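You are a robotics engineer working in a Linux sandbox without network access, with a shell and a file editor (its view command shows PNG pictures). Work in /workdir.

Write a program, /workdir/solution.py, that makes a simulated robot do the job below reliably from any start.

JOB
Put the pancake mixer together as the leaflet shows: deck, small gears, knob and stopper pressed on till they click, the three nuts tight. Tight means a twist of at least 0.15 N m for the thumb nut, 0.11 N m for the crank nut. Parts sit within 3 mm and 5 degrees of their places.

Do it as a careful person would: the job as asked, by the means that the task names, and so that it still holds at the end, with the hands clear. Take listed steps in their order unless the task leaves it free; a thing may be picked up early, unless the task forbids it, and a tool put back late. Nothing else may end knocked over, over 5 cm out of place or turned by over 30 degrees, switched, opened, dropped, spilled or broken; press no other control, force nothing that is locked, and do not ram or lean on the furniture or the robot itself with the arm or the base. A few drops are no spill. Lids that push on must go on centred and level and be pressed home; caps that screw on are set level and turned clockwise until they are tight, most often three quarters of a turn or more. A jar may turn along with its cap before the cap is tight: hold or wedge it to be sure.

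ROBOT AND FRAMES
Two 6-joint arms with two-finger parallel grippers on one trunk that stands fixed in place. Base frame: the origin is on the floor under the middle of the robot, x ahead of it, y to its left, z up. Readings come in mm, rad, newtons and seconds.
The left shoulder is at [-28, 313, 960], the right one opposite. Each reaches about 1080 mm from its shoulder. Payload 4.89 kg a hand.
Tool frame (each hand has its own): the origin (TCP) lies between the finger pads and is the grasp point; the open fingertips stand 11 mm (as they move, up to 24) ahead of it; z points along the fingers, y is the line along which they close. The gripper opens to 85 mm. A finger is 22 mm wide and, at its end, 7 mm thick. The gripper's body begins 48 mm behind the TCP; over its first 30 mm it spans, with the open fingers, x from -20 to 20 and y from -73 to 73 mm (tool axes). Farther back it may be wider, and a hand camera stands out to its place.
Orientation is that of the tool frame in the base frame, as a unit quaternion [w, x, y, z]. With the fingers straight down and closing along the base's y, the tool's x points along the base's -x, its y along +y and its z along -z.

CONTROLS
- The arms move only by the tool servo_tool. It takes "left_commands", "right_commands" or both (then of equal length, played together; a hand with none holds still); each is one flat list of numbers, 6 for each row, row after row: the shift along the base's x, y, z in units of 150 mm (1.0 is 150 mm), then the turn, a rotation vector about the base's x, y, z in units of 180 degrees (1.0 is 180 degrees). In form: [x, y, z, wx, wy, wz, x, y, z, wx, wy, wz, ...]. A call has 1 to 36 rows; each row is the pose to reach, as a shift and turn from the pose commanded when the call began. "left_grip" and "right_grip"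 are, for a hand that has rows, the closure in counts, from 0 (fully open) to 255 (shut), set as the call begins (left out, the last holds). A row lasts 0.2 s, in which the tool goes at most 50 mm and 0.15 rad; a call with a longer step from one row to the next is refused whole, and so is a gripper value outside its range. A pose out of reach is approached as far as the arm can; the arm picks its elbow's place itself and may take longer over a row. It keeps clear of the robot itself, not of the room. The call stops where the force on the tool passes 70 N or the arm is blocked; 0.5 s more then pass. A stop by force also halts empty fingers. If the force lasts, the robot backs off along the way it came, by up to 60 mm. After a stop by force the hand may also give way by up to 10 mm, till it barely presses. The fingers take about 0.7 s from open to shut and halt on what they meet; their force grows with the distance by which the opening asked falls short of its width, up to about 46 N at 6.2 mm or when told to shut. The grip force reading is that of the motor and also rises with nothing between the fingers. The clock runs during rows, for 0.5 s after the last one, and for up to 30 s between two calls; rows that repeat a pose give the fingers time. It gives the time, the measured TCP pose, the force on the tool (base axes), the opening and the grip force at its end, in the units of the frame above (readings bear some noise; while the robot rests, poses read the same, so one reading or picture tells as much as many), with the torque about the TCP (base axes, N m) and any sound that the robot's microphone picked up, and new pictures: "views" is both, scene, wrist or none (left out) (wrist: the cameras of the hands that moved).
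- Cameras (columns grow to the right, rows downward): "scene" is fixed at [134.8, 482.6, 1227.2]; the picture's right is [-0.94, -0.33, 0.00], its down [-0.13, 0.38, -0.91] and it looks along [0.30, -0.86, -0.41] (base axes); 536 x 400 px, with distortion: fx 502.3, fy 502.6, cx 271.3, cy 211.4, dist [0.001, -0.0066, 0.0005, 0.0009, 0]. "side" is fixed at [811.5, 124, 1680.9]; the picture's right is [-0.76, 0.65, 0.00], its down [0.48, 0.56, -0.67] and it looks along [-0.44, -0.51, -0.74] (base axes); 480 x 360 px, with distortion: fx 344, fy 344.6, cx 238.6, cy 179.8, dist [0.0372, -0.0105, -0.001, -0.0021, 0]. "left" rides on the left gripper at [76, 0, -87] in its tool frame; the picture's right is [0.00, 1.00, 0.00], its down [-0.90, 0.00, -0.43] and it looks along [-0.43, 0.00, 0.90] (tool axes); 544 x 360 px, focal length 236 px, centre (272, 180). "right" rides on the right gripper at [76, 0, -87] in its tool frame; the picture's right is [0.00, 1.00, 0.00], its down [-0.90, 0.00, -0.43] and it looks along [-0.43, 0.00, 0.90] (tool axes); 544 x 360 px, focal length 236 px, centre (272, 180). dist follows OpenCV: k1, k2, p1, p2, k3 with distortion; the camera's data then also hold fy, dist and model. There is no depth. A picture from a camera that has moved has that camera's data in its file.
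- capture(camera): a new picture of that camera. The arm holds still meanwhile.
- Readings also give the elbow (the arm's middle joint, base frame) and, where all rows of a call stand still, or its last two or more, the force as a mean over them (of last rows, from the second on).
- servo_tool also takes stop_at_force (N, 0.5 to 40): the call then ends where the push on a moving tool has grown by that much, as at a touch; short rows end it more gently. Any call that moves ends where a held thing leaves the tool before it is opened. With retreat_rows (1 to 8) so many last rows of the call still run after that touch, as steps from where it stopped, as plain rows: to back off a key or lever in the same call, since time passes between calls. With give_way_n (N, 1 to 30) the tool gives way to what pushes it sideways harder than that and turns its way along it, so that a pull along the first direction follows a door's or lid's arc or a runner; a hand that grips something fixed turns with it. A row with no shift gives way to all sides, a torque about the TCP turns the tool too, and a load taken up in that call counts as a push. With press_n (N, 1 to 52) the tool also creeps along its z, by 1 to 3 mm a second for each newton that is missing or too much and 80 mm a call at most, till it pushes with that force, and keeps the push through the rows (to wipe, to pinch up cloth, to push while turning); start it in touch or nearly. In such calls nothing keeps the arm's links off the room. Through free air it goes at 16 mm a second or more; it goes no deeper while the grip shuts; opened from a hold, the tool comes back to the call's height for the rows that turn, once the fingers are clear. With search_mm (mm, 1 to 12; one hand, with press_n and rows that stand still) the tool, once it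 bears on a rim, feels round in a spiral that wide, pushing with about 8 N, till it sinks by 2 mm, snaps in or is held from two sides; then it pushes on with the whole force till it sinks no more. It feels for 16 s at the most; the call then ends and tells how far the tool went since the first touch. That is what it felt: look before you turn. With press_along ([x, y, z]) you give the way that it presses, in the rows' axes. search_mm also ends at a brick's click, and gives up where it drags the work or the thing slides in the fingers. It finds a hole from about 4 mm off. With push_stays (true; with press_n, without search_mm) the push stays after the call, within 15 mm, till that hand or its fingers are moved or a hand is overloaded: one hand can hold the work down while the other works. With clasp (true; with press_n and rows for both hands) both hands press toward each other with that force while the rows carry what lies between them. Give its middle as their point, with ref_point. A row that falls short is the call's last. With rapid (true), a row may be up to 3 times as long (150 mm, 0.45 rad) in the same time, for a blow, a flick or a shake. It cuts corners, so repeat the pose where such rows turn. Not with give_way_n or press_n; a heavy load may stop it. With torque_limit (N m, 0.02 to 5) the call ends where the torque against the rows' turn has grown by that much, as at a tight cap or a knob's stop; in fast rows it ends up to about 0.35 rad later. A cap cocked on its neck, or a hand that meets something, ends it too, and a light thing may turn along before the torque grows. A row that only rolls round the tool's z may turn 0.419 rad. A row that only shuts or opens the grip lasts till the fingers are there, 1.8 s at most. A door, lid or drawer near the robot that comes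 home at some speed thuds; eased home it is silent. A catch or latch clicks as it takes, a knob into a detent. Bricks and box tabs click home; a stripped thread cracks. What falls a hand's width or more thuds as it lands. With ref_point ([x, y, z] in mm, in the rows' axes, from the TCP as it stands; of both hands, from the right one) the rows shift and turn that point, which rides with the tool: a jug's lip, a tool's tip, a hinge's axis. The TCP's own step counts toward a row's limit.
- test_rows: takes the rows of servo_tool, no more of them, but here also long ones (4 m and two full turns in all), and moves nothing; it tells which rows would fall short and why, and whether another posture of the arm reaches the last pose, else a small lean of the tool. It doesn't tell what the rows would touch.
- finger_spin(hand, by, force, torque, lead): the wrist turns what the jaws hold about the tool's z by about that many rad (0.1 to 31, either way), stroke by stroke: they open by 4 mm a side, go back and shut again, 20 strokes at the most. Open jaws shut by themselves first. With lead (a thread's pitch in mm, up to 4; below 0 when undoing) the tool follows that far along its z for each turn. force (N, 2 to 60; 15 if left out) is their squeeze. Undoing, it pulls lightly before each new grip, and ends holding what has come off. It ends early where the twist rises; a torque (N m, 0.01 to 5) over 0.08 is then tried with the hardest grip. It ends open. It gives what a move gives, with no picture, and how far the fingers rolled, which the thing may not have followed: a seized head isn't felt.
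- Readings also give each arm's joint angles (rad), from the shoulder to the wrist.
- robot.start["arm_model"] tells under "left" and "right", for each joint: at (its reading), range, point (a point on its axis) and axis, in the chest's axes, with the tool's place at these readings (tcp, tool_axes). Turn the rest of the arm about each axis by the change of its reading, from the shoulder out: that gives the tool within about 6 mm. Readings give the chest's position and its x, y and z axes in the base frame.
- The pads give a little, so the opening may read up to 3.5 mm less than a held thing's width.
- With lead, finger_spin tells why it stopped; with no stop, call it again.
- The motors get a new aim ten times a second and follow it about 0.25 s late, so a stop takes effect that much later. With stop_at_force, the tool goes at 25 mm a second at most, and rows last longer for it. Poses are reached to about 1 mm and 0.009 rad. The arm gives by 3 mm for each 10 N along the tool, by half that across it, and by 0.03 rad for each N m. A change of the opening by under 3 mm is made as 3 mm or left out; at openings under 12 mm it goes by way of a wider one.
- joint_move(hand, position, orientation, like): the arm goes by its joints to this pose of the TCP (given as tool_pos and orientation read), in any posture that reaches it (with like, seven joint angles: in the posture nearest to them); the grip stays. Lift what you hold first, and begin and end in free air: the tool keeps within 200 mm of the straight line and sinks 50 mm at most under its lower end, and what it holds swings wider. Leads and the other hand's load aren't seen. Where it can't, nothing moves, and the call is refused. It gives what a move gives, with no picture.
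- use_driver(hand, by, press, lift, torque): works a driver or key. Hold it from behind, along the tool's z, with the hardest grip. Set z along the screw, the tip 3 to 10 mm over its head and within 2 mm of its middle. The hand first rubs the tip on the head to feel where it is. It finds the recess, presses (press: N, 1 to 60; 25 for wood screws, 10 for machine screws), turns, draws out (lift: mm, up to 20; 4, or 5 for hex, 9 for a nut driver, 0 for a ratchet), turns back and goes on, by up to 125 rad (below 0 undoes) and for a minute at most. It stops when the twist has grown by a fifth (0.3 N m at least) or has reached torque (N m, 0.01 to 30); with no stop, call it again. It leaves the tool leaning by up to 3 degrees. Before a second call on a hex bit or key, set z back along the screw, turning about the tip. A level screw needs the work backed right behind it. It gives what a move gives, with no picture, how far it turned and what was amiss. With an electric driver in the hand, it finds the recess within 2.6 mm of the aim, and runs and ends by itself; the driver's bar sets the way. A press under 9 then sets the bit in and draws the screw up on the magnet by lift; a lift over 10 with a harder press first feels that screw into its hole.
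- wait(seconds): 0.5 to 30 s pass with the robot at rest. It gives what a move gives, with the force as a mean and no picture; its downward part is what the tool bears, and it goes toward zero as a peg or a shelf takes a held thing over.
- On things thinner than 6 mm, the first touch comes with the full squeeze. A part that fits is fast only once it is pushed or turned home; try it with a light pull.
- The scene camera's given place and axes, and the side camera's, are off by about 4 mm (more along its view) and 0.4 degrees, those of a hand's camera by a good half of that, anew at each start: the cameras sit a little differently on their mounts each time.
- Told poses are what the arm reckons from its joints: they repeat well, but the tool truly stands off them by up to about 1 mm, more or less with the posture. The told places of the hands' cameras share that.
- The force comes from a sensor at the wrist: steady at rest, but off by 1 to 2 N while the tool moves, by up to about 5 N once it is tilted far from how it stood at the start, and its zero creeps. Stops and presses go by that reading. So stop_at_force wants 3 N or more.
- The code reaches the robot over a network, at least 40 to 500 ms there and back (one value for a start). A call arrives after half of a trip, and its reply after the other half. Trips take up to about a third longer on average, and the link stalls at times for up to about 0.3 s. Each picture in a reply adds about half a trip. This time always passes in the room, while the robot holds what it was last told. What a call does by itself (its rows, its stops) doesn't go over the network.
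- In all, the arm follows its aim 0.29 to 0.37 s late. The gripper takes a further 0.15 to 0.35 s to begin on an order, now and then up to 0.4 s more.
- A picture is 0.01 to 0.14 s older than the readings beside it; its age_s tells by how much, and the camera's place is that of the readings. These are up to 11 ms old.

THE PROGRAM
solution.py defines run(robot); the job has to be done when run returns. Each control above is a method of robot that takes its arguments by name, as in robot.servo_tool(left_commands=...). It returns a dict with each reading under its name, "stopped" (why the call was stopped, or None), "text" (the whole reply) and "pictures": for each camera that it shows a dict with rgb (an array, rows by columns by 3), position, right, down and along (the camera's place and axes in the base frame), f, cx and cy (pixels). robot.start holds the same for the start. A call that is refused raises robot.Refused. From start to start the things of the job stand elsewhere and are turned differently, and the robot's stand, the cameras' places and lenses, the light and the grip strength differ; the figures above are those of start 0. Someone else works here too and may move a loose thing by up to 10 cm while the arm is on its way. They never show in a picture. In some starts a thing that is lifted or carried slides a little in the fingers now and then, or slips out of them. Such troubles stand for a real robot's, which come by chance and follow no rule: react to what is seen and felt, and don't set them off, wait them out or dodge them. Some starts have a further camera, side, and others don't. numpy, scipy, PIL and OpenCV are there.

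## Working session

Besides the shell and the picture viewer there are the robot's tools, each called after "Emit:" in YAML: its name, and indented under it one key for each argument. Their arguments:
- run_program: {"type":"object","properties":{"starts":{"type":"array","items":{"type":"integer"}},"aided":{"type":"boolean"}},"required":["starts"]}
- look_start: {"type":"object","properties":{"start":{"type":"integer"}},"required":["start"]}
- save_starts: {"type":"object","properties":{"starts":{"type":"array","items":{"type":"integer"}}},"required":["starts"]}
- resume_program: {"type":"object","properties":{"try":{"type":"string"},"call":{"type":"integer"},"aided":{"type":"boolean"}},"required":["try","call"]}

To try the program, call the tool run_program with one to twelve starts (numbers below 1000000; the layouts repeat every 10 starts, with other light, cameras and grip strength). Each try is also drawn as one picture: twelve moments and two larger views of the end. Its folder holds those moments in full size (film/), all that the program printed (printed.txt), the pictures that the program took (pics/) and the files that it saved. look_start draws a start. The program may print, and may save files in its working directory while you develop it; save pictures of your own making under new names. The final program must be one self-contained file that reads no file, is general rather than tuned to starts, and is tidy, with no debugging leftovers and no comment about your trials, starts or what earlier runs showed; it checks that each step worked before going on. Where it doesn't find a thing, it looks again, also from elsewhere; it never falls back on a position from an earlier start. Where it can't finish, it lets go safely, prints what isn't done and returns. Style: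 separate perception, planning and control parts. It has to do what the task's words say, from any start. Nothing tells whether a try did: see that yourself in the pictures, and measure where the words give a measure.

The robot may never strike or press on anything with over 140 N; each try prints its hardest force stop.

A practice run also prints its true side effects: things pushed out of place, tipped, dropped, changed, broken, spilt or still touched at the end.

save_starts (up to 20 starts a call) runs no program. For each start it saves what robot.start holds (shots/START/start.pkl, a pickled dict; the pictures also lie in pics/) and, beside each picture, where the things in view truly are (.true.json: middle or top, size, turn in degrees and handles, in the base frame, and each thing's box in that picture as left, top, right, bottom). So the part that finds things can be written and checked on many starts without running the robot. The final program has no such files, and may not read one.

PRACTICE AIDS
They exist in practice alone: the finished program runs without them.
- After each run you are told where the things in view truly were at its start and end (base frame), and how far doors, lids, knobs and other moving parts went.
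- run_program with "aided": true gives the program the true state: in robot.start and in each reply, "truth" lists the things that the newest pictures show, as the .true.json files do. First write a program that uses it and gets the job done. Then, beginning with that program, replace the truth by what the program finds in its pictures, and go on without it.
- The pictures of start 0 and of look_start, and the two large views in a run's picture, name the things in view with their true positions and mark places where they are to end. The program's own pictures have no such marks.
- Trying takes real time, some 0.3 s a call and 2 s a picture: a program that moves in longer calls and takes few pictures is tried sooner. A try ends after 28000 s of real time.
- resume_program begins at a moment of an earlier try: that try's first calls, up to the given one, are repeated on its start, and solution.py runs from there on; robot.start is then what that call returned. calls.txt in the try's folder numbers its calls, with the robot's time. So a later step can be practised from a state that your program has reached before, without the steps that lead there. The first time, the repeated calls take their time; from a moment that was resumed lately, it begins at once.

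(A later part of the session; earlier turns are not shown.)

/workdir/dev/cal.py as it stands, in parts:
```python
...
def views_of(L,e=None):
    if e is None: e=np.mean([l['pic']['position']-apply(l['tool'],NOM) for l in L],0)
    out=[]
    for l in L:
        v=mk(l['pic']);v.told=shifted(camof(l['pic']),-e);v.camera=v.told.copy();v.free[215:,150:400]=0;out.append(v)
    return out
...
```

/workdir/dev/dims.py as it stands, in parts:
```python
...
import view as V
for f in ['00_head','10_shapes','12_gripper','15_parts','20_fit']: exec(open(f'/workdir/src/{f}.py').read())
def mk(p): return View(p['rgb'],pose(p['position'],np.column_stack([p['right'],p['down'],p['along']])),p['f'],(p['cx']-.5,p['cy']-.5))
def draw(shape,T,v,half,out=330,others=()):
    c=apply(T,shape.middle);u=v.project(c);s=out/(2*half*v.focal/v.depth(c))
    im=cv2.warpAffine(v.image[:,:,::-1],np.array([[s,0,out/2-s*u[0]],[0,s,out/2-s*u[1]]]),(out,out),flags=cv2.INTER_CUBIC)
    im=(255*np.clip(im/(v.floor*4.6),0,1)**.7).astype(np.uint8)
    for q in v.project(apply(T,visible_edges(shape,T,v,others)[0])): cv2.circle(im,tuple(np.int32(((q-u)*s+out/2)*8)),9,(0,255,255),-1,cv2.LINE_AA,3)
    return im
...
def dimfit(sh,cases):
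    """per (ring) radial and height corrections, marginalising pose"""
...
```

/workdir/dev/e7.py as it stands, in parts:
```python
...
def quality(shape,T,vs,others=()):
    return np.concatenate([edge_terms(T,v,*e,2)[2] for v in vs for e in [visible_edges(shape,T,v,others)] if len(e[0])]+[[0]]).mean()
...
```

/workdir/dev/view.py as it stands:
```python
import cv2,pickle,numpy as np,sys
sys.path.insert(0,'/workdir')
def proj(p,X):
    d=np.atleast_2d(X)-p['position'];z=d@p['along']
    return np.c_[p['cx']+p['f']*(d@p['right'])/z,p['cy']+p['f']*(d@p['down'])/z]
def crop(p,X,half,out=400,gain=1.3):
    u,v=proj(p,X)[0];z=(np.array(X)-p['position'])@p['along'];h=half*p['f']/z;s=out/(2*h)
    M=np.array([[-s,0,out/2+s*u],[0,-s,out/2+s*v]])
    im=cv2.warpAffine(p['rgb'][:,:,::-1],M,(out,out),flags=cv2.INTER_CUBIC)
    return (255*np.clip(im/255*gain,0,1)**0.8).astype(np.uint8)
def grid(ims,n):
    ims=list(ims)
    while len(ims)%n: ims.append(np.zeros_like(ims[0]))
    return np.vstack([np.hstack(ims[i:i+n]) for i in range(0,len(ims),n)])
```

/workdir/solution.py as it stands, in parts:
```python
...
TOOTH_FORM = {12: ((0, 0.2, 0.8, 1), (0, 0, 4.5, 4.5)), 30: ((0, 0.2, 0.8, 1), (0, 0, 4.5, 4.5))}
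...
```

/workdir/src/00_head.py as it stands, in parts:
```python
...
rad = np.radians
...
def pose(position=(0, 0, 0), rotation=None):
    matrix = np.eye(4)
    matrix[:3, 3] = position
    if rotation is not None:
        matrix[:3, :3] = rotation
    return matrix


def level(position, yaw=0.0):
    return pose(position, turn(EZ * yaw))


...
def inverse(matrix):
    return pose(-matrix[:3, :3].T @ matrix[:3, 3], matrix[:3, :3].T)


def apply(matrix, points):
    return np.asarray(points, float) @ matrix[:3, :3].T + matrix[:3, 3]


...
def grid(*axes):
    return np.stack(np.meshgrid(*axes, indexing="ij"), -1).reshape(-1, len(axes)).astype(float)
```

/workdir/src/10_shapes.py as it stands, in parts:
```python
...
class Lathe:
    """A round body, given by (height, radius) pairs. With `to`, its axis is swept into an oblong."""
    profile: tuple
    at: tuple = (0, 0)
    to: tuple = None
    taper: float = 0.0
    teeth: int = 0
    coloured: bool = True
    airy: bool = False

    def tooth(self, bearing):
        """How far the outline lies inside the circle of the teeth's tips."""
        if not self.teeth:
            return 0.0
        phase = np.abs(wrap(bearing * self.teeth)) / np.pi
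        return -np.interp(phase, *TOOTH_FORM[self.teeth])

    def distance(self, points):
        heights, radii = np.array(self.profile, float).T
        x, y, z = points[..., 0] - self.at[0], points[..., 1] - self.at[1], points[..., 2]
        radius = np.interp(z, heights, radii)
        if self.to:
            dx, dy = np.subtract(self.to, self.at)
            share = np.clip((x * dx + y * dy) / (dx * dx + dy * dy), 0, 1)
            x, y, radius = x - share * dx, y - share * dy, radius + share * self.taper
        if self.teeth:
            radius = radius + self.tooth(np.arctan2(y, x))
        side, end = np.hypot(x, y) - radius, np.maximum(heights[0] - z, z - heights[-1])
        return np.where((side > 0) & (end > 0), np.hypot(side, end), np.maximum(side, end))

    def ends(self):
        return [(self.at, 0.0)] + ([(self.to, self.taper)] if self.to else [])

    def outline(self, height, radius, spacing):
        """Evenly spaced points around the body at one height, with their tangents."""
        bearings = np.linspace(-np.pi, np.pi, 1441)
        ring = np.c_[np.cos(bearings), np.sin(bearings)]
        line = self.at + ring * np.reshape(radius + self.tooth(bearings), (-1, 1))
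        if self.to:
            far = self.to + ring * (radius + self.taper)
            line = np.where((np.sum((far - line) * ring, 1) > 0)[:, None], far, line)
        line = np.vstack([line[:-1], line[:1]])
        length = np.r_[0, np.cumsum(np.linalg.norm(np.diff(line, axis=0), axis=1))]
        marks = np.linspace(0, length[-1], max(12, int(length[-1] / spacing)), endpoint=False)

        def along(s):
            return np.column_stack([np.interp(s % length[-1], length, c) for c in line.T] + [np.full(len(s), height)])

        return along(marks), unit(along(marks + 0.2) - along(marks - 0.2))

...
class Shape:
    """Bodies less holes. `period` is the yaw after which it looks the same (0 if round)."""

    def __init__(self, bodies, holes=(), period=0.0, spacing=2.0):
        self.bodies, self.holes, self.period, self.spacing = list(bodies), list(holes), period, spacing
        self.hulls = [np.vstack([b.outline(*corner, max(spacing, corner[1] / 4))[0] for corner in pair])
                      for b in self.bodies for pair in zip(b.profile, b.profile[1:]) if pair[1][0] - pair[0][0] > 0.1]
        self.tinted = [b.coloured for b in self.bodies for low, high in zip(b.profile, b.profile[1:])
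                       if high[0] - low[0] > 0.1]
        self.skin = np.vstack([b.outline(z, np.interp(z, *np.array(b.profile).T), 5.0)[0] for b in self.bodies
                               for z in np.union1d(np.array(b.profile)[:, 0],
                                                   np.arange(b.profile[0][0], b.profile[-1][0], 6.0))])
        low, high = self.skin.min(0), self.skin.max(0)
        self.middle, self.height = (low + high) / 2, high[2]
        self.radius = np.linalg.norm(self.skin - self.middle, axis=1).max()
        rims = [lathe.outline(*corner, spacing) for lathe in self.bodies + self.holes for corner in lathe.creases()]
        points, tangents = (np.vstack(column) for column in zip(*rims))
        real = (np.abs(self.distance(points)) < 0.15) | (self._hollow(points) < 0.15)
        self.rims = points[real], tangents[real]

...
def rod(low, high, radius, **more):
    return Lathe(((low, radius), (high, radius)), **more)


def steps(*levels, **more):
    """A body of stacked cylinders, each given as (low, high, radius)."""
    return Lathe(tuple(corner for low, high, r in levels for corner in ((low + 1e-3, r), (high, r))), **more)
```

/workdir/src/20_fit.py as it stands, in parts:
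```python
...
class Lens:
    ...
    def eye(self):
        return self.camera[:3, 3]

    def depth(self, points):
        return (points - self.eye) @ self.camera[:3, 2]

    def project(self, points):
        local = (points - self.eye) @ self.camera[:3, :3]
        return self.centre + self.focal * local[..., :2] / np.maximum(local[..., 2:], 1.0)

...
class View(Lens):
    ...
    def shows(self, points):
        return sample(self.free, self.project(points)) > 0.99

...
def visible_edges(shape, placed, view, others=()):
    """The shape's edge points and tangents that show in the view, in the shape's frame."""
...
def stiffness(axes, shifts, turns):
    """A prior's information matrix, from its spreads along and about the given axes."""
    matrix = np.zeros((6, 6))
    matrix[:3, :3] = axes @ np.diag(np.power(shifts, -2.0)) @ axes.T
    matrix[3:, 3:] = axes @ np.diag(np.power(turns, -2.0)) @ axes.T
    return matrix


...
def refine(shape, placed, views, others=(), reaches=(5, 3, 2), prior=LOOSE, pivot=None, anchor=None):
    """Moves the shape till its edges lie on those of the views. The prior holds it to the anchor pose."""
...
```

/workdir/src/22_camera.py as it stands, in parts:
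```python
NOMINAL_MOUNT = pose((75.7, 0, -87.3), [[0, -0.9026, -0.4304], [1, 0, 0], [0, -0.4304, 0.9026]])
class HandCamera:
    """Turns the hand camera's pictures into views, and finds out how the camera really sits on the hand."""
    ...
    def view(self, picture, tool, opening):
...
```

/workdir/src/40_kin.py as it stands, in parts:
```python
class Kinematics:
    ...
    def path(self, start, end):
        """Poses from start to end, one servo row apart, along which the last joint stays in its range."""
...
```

View /workdir/tmp/a.png

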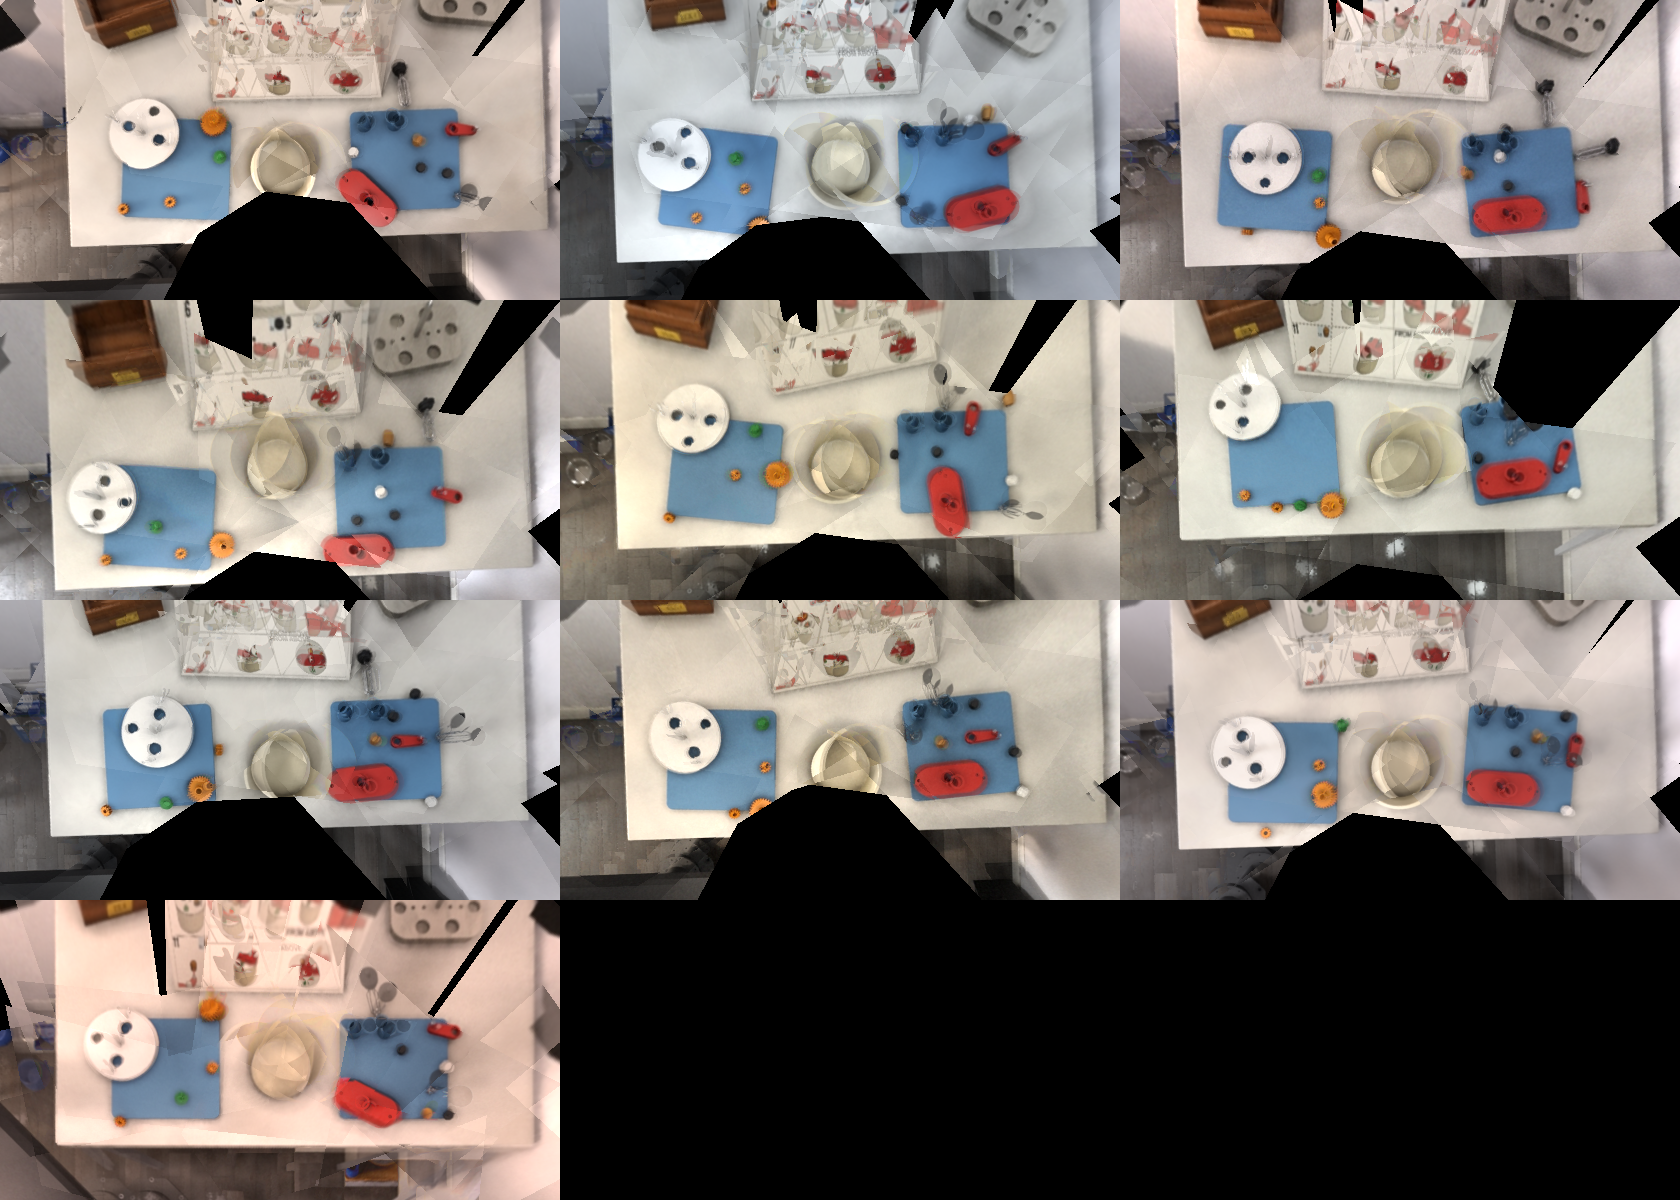

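```bash
cd /workdir/dev; cat > t6.py <<'E'
from cal import *
cal=pickle.load(open('/workdir/data/cal.pkl','rb'))
ims=[];lv=[]
cup=Shape([rod(0,36,18.5)],[rod(3,36,14)],spacing=2.5)
cases=[]
for s in (0,2,3,4,7,8):
    d=pickle.load(open(f'/workdir/data/d{s}.pkl','rb'));L=d['log'];vs=views_of(L)
    for v in vs: v.camera=v.told@cal[s]
    lf=[t for t in d['things'] if t['name']=='leaflet'][0]
    b=[t for t in d['things'] if t['name']=='plastic board' and t['size'][2]>20][0]
    B=level([*b['centre'][:2],749],rad(b['yaw']))
    for at in [(-102,95),(-27,95)]:
        c=apply(B,[*at,18]);w=sorted([v for v in vs if v.shows(c[None])[0]],key=lambda v:np.linalg.norm(v.eye-c))[:6]
        best=None
        for dx,dy in grid([-6,0,6],[-6,0,6]):
            T=refine(cup,B@level([at[0]+dx,at[1]+dy,0]),w,reaches=(4,3,2),prior=stiffness(np.eye(3),(20,20,.1),(1e-4,1e-4,1)));q=quality(cup,T,w)
            if best is None or q>best[0]:best=(q,T)
        q,T=best;print(s,at,'%.2f'%q,apply(inverse(B),T[:3,3]));cases.append((T,w))
    ims.append(draw(cup,T,w[0],50,270))
    F=level([*lf['centre'][:2],740],rad(lf['yaw']));v=vs[1];im=(np.clip(v.image[:,:,::-1]/v.floor/4.6,0,1)*255).astype(np.uint8).copy()
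    P=np.array([[-210,-96.5,0],[210,-96.5,0],[210,96.5,265],[-210,96.5,265]]);cv2.polylines(im,[np.int32(v.project(apply(F,P)))],True,(0,255,255),1);lv.append(im)
dimfit(cup,cases)
cv2.imwrite('/workdir/tmp/a.png',np.vstack([V.grid(lv,3)[:,:1620],V.grid(ims,6)]))
E
python3 t6.py 2>&1 | grep -v Warn
```

```text
0 (-102, 95) 0.22 [-101.63   88.77   -0.05]
0 (-27, 95) 0.29 [-25.17  89.55  -0.09]
2 (-102, 95) 0.39 [-99.98  90.34   0.29]
2 (-27, 95) 0.37 [-25.56  89.37   0.1 ]
3 (-102, 95) 0.29 [-103.33   91.     -0.06]
3 (-27, 95) 0.41 [-28.38  91.8   -0.27]
4 (-102, 95) 0.48 [-100.37   89.78   -0.19]
4 (-27, 95) 0.47 [-25.49  89.79  -0.1 ]
7 (-102, 95) 0.50 [-100.52   89.57   -0.07]
7 (-27, 95) 0.50 [-25.29  89.7   -0.23]
8 (-102, 95) 0.36 [-100.23   88.41    0.03]
8 (-27, 95) 0.55 [-24.82  88.84  -0.11]
    [0.0, 'rim', 0.0, 18.5] dr -0.21 dz 0.35 n 544
    [0.0, 'rim', 36.0, 18.5] dr -0.25 dz 0.30 n 1144
    [0.0, 'side', 0.0, 36.0] dr -0.26  n 668
    [1.0, 'rim', 3.0, 14.0] dr 0.04 dz -0.58 n 288
    [1.0, 'rim', 36.0, 14.0] dr 0.09 dz -0.09 n 1018
```

View /workdir/tmp/a.png

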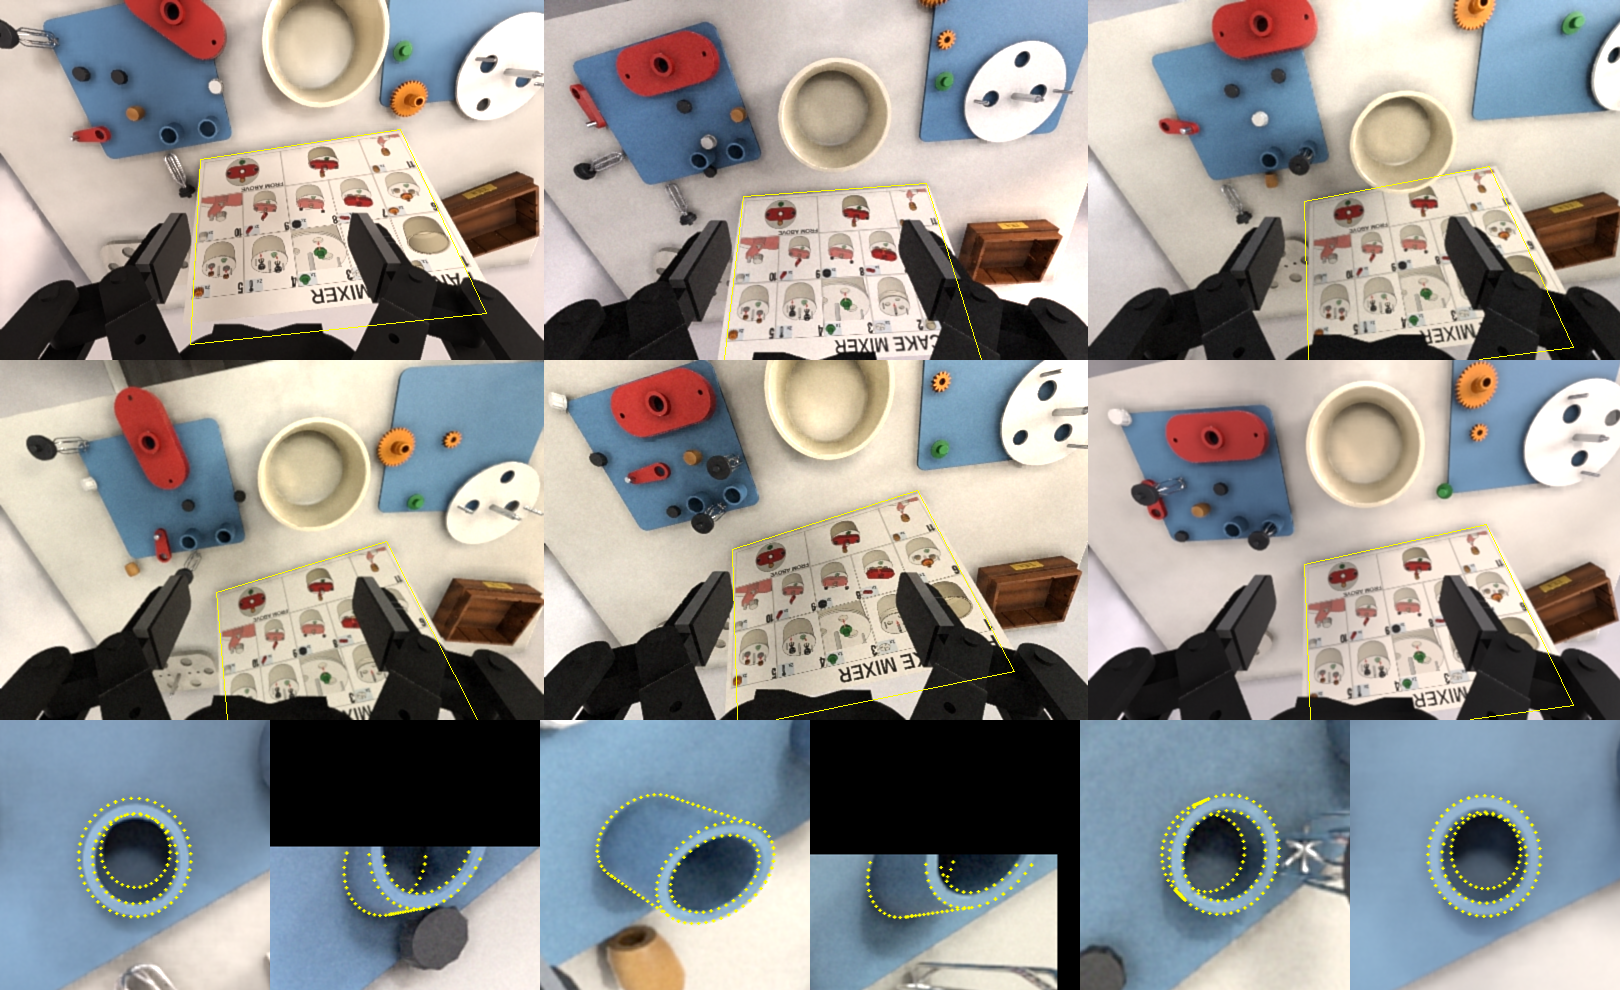

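```bash
cd /workdir; cp src/15_parts.py dev/old_parts.py; sed -i "s#for f in \['00_head','10_shapes','12_gripper','15_parts','20_fit'\]: exec(open(f'/workdir/src/{f}.py').read())#for f in ['src/00_head','src/10_shapes','src/12_gripper','dev/old_parts','src/20_fit']: exec(open(f'/workdir/{f}.py').read())#" dev/dims.py
python3 - <<'E'
import re
p='/workdir/src/10_shapes.py';s=open(p).read()
s=s.replace('''    """A round body, given by (height, radius) pairs. With `to`, its axis is swept into an oblong."""''','''    """A round body, given by (height, radius) pairs. `to` sweeps its axis along a line, `spread` over a rectangle."""''')
s=s.replace('''    taper: float = 0.0
''','''    taper: float = 0.0
    spread: tuple = None
''')
s=s.replace("return -np.interp(phase, *TOOTH_FORM[self.teeth])","return -np.interp(phase, (0.2, 0.8), (0, 4.5))")
s=s.replace('''        if self.teeth:
            radius = radius + self.tooth''','''        if self.spread:
            x, y = np.maximum(np.abs(x) - self.spread[0], 0), np.maximum(np.abs(y) - self.spread[1], 0)
        if self.teeth:
            radius = radius + self.tooth''')
s=s.replace('''        return [(self.at, 0.0)] + ([(self.to, self.taper)] if self.to else [])
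''','''        """The corners of the swept axis, each with what it adds to the radius."""
        if self.spread:
            return [(corner, 0.0) for corner in np.unique(grid((-1, 1), (-1, 1)) * self.spread, axis=0)]
        return [(self.at, 0.0)] + ([(self.to, self.taper)] if self.to else [])
''')
s=s.replace('''        line = self.at + ring * np.reshape(radius + self.tooth(bearings), (-1, 1))
        if self.to:
            far = self.to + ring * (radius + self.taper)
            line = np.where((np.sum((far - line) * ring, 1) > 0)[:, None], far, line)
''','''        circles = np.array([centre + ring * np.reshape(radius + extra + self.tooth(bearings), (-1, 1))
                            for centre, extra in self.ends()])
        line = circles[np.sum(circles * ring, -1).argmax(0), np.arange(len(ring))]
''')
old=s[s.index("        self.hulls = "):s.index("        self.skin = ")]
s=s.replace(old,'''        slices = [(b, pair) for b in self.bodies for pair in zip(b.profile, b.profile[1:]) if pair[1][0] - pair[0][0] > 0.1]
        self.hulls = [np.vstack([b.outline(*corner, max(spacing, corner[1] / 4))[0] for corner in pair])
                      for b, pair in slices]
        self.tinted = [hull for hull, (b, _) in zip(self.hulls, slices) if b.coloured]
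''')
s=s.replace('''        self.radius = np.linalg.norm(self.skin - self.middle, axis=1).max()
''','''        self.radius = np.linalg.norm(self.skin - self.middle, axis=1).max()
        tinted = np.vstack(self.tinted)
        self.core = (tinted.min(0) + tinted.max(0)) / 2
        self.core_radius = np.linalg.norm(tinted - self.core, axis=1).max()
''')
s=s.replace('''    """Bodies less holes. `period` is the yaw after which it looks the same (0 if round)."""''','''    """Bodies less holes. `period` is the yaw after which it looks the same (0 if round).

    `skin` holds points all over it; `core` is the middle of the bodies that have the part's colour.
    """''')
open(p,'w').write(s.rstrip('\n')+'\n')
E
cat > src/15_parts.py <<'E'

# ======================================================================================
# The things of the job
# ======================================================================================

TABLE = 740.0
BOARD_TOP = TABLE + 9


@dataclass(frozen=True)
class Band:
    """A place where the pads can close on a part. `across` is the bearing of the closing line, if it matters."""
    height: float
    width: float
    at: tuple = (0, 0)
    across: float = None


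@dataclass(frozen=True, eq=False)
class Kind:
    """A sort of thing. `leans` are the tilts (degrees) from which a search for its pose begins.

    It is fitted with the pads on its first band and the fingertips at the height `tips`.
    """
    name: str
    shape: Shape
    colour: str
    count: int = 1
    leans: tuple = (0, 25, 50, 85, 120, 180)
    bands: tuple = ()
    tips: float = 0.0


BOARD = Kind("board", Shape([rod(0, 9, 14, spread=(121, 111))], period=np.pi, spacing=12), "blue")
CUP = Kind("cup", Shape([rod(0, 36, 18.2)], [rod(3, 36, 14)], spacing=2.5), "blue")
CUP_PLACES = ((-100, 90, 9), (-25, 90, 9))
BOWL = Kind("bowl", Shape([Lathe(((0, 72), (101, 85), (101.01, 87), (105, 87)))], [Lathe(((4, 70), (105, 81)))],
                          spacing=6), "cream")
DECK = Kind("deck",
            Shape([steps((0, 8, 80), (8, 12, 87)), steps((12, 62, 6), (62, 73, 3), coloured=False),
                   rod(12, 48, 3, at=(70, 0), coloured=False), rod(12, 48, 3, at=(-70, 0), coloured=False)],
                  [rod(8, 12, 14.6, at=(42, 0)), rod(8, 12, 14.6, at=(-42, 0)), rod(8, 12, 12.6, at=(0, -60))],
                  period=2 * np.pi, spacing=4),
            "pale", leans=(0,), bands=(Band(30, 12),), tips=15)
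STOPPER = Kind("stopper", Shape([steps((0, 7, 12.3), (7, 10, 16), (10, 23, 8))]),
               "green", bands=(Band(17, 16), Band(8.5, 32)), tips=11.5)
BEATER = Kind("beater",
              Shape([steps((78, 87, 14), (87, 94, 18), (94, 106, 5)),
                     Lathe(((0, 8), (6, 12), (60, 12), (72, 3), (78, 3)), coloured=False, airy=True)], spacing=2.5),
              "dark", 2, leans=(0, 80, 90), bands=(Band(101, 10), Band(90.5, 35.6)), tips=96)
SMALL_GEAR = Kind("small gear", Shape([rod(0, 12, 14, teeth=12)], [rod(0, 12, 5)], period=rad(30), spacing=1.5),
                  "orange", 2, leans=(0, 25, 50, 85), bands=(Band(6.5, 26),), tips=2)
LARGE_GEAR = Kind("large gear",
                  Shape([rod(0, 7, 11), rod(7, 19, 32, teeth=30), steps((19, 37, 11), (37, 50, 9))], [rod(0, 50, 6.3)],
                        period=rad(12)),
                  "orange", bands=(Band(30, 22), Band(13, 63)), tips=22)
COVER = Kind("cover",
             Shape([rod(0, 24, 38, spread=(46, 0)), rod(24, 36, 17)],
                   [rod(0, 21, 35, spread=(46, 0)), rod(21, 36, 11.5), rod(21, 24, 3.6, at=(70, 0)),
                    rod(21, 24, 3.6, at=(-70, 0))], period=np.pi, spacing=4),
             "red", leans=(0, 12, 180), bands=(Band(31, 34), Band(14, 76, across=np.pi / 2)), tips=25.5)
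THUMB_NUT = Kind("thumb nut", Shape([steps((0, 4, 8), (4, 15.5, 11.8))], [rod(0, 10, 3)], spacing=1.5),
                 "dark", 2, bands=(Band(10, 24),), tips=4.5)
CRANK = Kind("crank arm",
             Shape([rod(0, 10, 15, to=(55, 0), taper=-4.5), rod(10, 28, 5, at=(55, 0), coloured=False)],
                   [rod(0, 10, 9.3)], period=2 * np.pi, spacing=2.5),
             "red", leans=(0, 22, 85, 160),
             bands=(Band(6, 30, across=np.pi / 2), Band(6, 26, (25, 0), np.pi / 2), Band(20, 10, (55, 0))), tips=1.5)
CRANK_NUT = Kind("crank nut", Shape([steps((0, 2.5, 13.5), (2.5, 15.5, 11.8))], [rod(0, 10, 3)], spacing=1.5),
                 "pale", bands=(Band(10, 24),), tips=4.5)
KNOB = Kind("knob", Shape([Lathe(((0, 9.7), (8, 12.2), (20, 13.4), (26, 12.8), (31, 11)))], [rod(0, 16, 5)], spacing=1.5),
            "tan", bands=(Band(19, 26.5),), tips=10)
LARGEST_FIRST = (DECK, COVER, LARGE_GEAR, CRANK, BEATER, KNOB, STOPPER, SMALL_GEAR, THUMB_NUT, CRANK_NUT)


@dataclass(eq=False)
class Thing:
    kind: Kind
    pose: np.ndarray

    @property
    def shape(self):
        return self.kind.shape

    @property
    def place(self):
        return apply(self.pose, self.shape.core)

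    def distance(self, points):
        return self.shape.distance(apply(inverse(self.pose), points))

    def hides(self, points, eye):
        back = inverse(self.pose)
        return self.shape.hides(apply(back, points), apply(back, eye), depth=0.0)
E
cat > dev/base.py <<'E'
import sys,pickle,glob,time;sys.path.insert(0,'/workdir/dev')
import view as V
for f in sorted(glob.glob('/workdir/src/*.py')): exec(compile(open(f).read(),f,'exec'))
np.set_printoptions(precision=2,suppress=True,linewidth=170)
NAMES={'mixer bowl':BOWL,'gear deck':DECK,'filler stopper':STOPPER,'wire beater':BEATER,'small gear':SMALL_GEAR,'large gear wheel':LARGE_GEAR,'gear cover':COVER,'thumb nut':THUMB_NUT,'crank arm':CRANK,'crank nut':CRANK_NUT,'crank knob':KNOB}
def load(s,calibrated=True):
    d=pickle.load(open(f'/workdir/data/d{s}.pkl','rb'));L=d['log'];cam=HandCamera()
    if calibrated:
        X=pickle.load(open('/workdir/data/cal.pkl','rb'))[s];p=L[0]['pic'];R=L[0]['tool'][:3,:3].T@np.column_stack([p['right'],p['down'],p['along']])
        cam.mount=pose(NOMINAL_MOUNT[:3,3],Rotation.from_matrix(R).as_matrix())@X
    vs=[cam.view(l['pic'],l['tool'],l['opening']) for l in L]
    return d,L,vs,cam
def draw(things,v,c,half,out=330,img=None):
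    u=v.project(c);s=out/(2*half*v.focal/v.depth(c))
    src=v.image[:,:,::-1]/(v.floor*4.6) if img is None else np.dstack([img]*3)
    im=cv2.warpAffine(src,np.array([[s,0,out/2-s*u[0]],[0,s,out/2-s*u[1]]]),(out,out),flags=cv2.INTER_CUBIC)
    im=(255*np.clip(im,0,1)**.7).astype(np.uint8)
    for t in things:
        p=visible_edges(t.shape,t.pose,v)[0]
        for q in (v.project(apply(t.pose,p)) if len(p) else []): cv2.circle(im,tuple(np.int32(np.clip(((q-u)*s+out/2)*8,-1e6,1e6))),7,(0,255,255),-1,cv2.LINE_AA,3)
    return im
E
python3 - <<'E'
import sys;sys.path.insert(0,'/workdir/dev')
from base import *
for k in LARGEST_FIRST+(BOARD,BOWL): print(k.name,len(k.shape.skin),k.shape.core,round(k.shape.core_radius,1),sum(map(len,k.shape.tinted)))
E
```

```text
deck 854 [-0.34 -0.    6.  ] 87.5 100
cover 483 [ 0.  0. 18.] 85.9 138
large gear 367 [-0.35 -0.   25.  ] 37.0 240
crank arm 162 [25.25 -0.    5.  ] 40.6 100
beater 363 [-0.07  0.   92.  ] 19.8 124
knob 147 [-0.05  0.   15.5 ] 19.0 200
stopper 133 [-0.06 -0.   11.5 ] 16.9 150
small gear 87 [-0.5 -0.   6. ] 15.6 82
thumb nut 80 [-0.05 -0.    7.75] 14.2 100
crank nut 88 [-0.05  0.    7.75] 15.6 100
board 609 [-0.   0.   4.5] 178.2 168
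bowl 2099 [-0.34 -0.   52.5 ] 101.9 100
```

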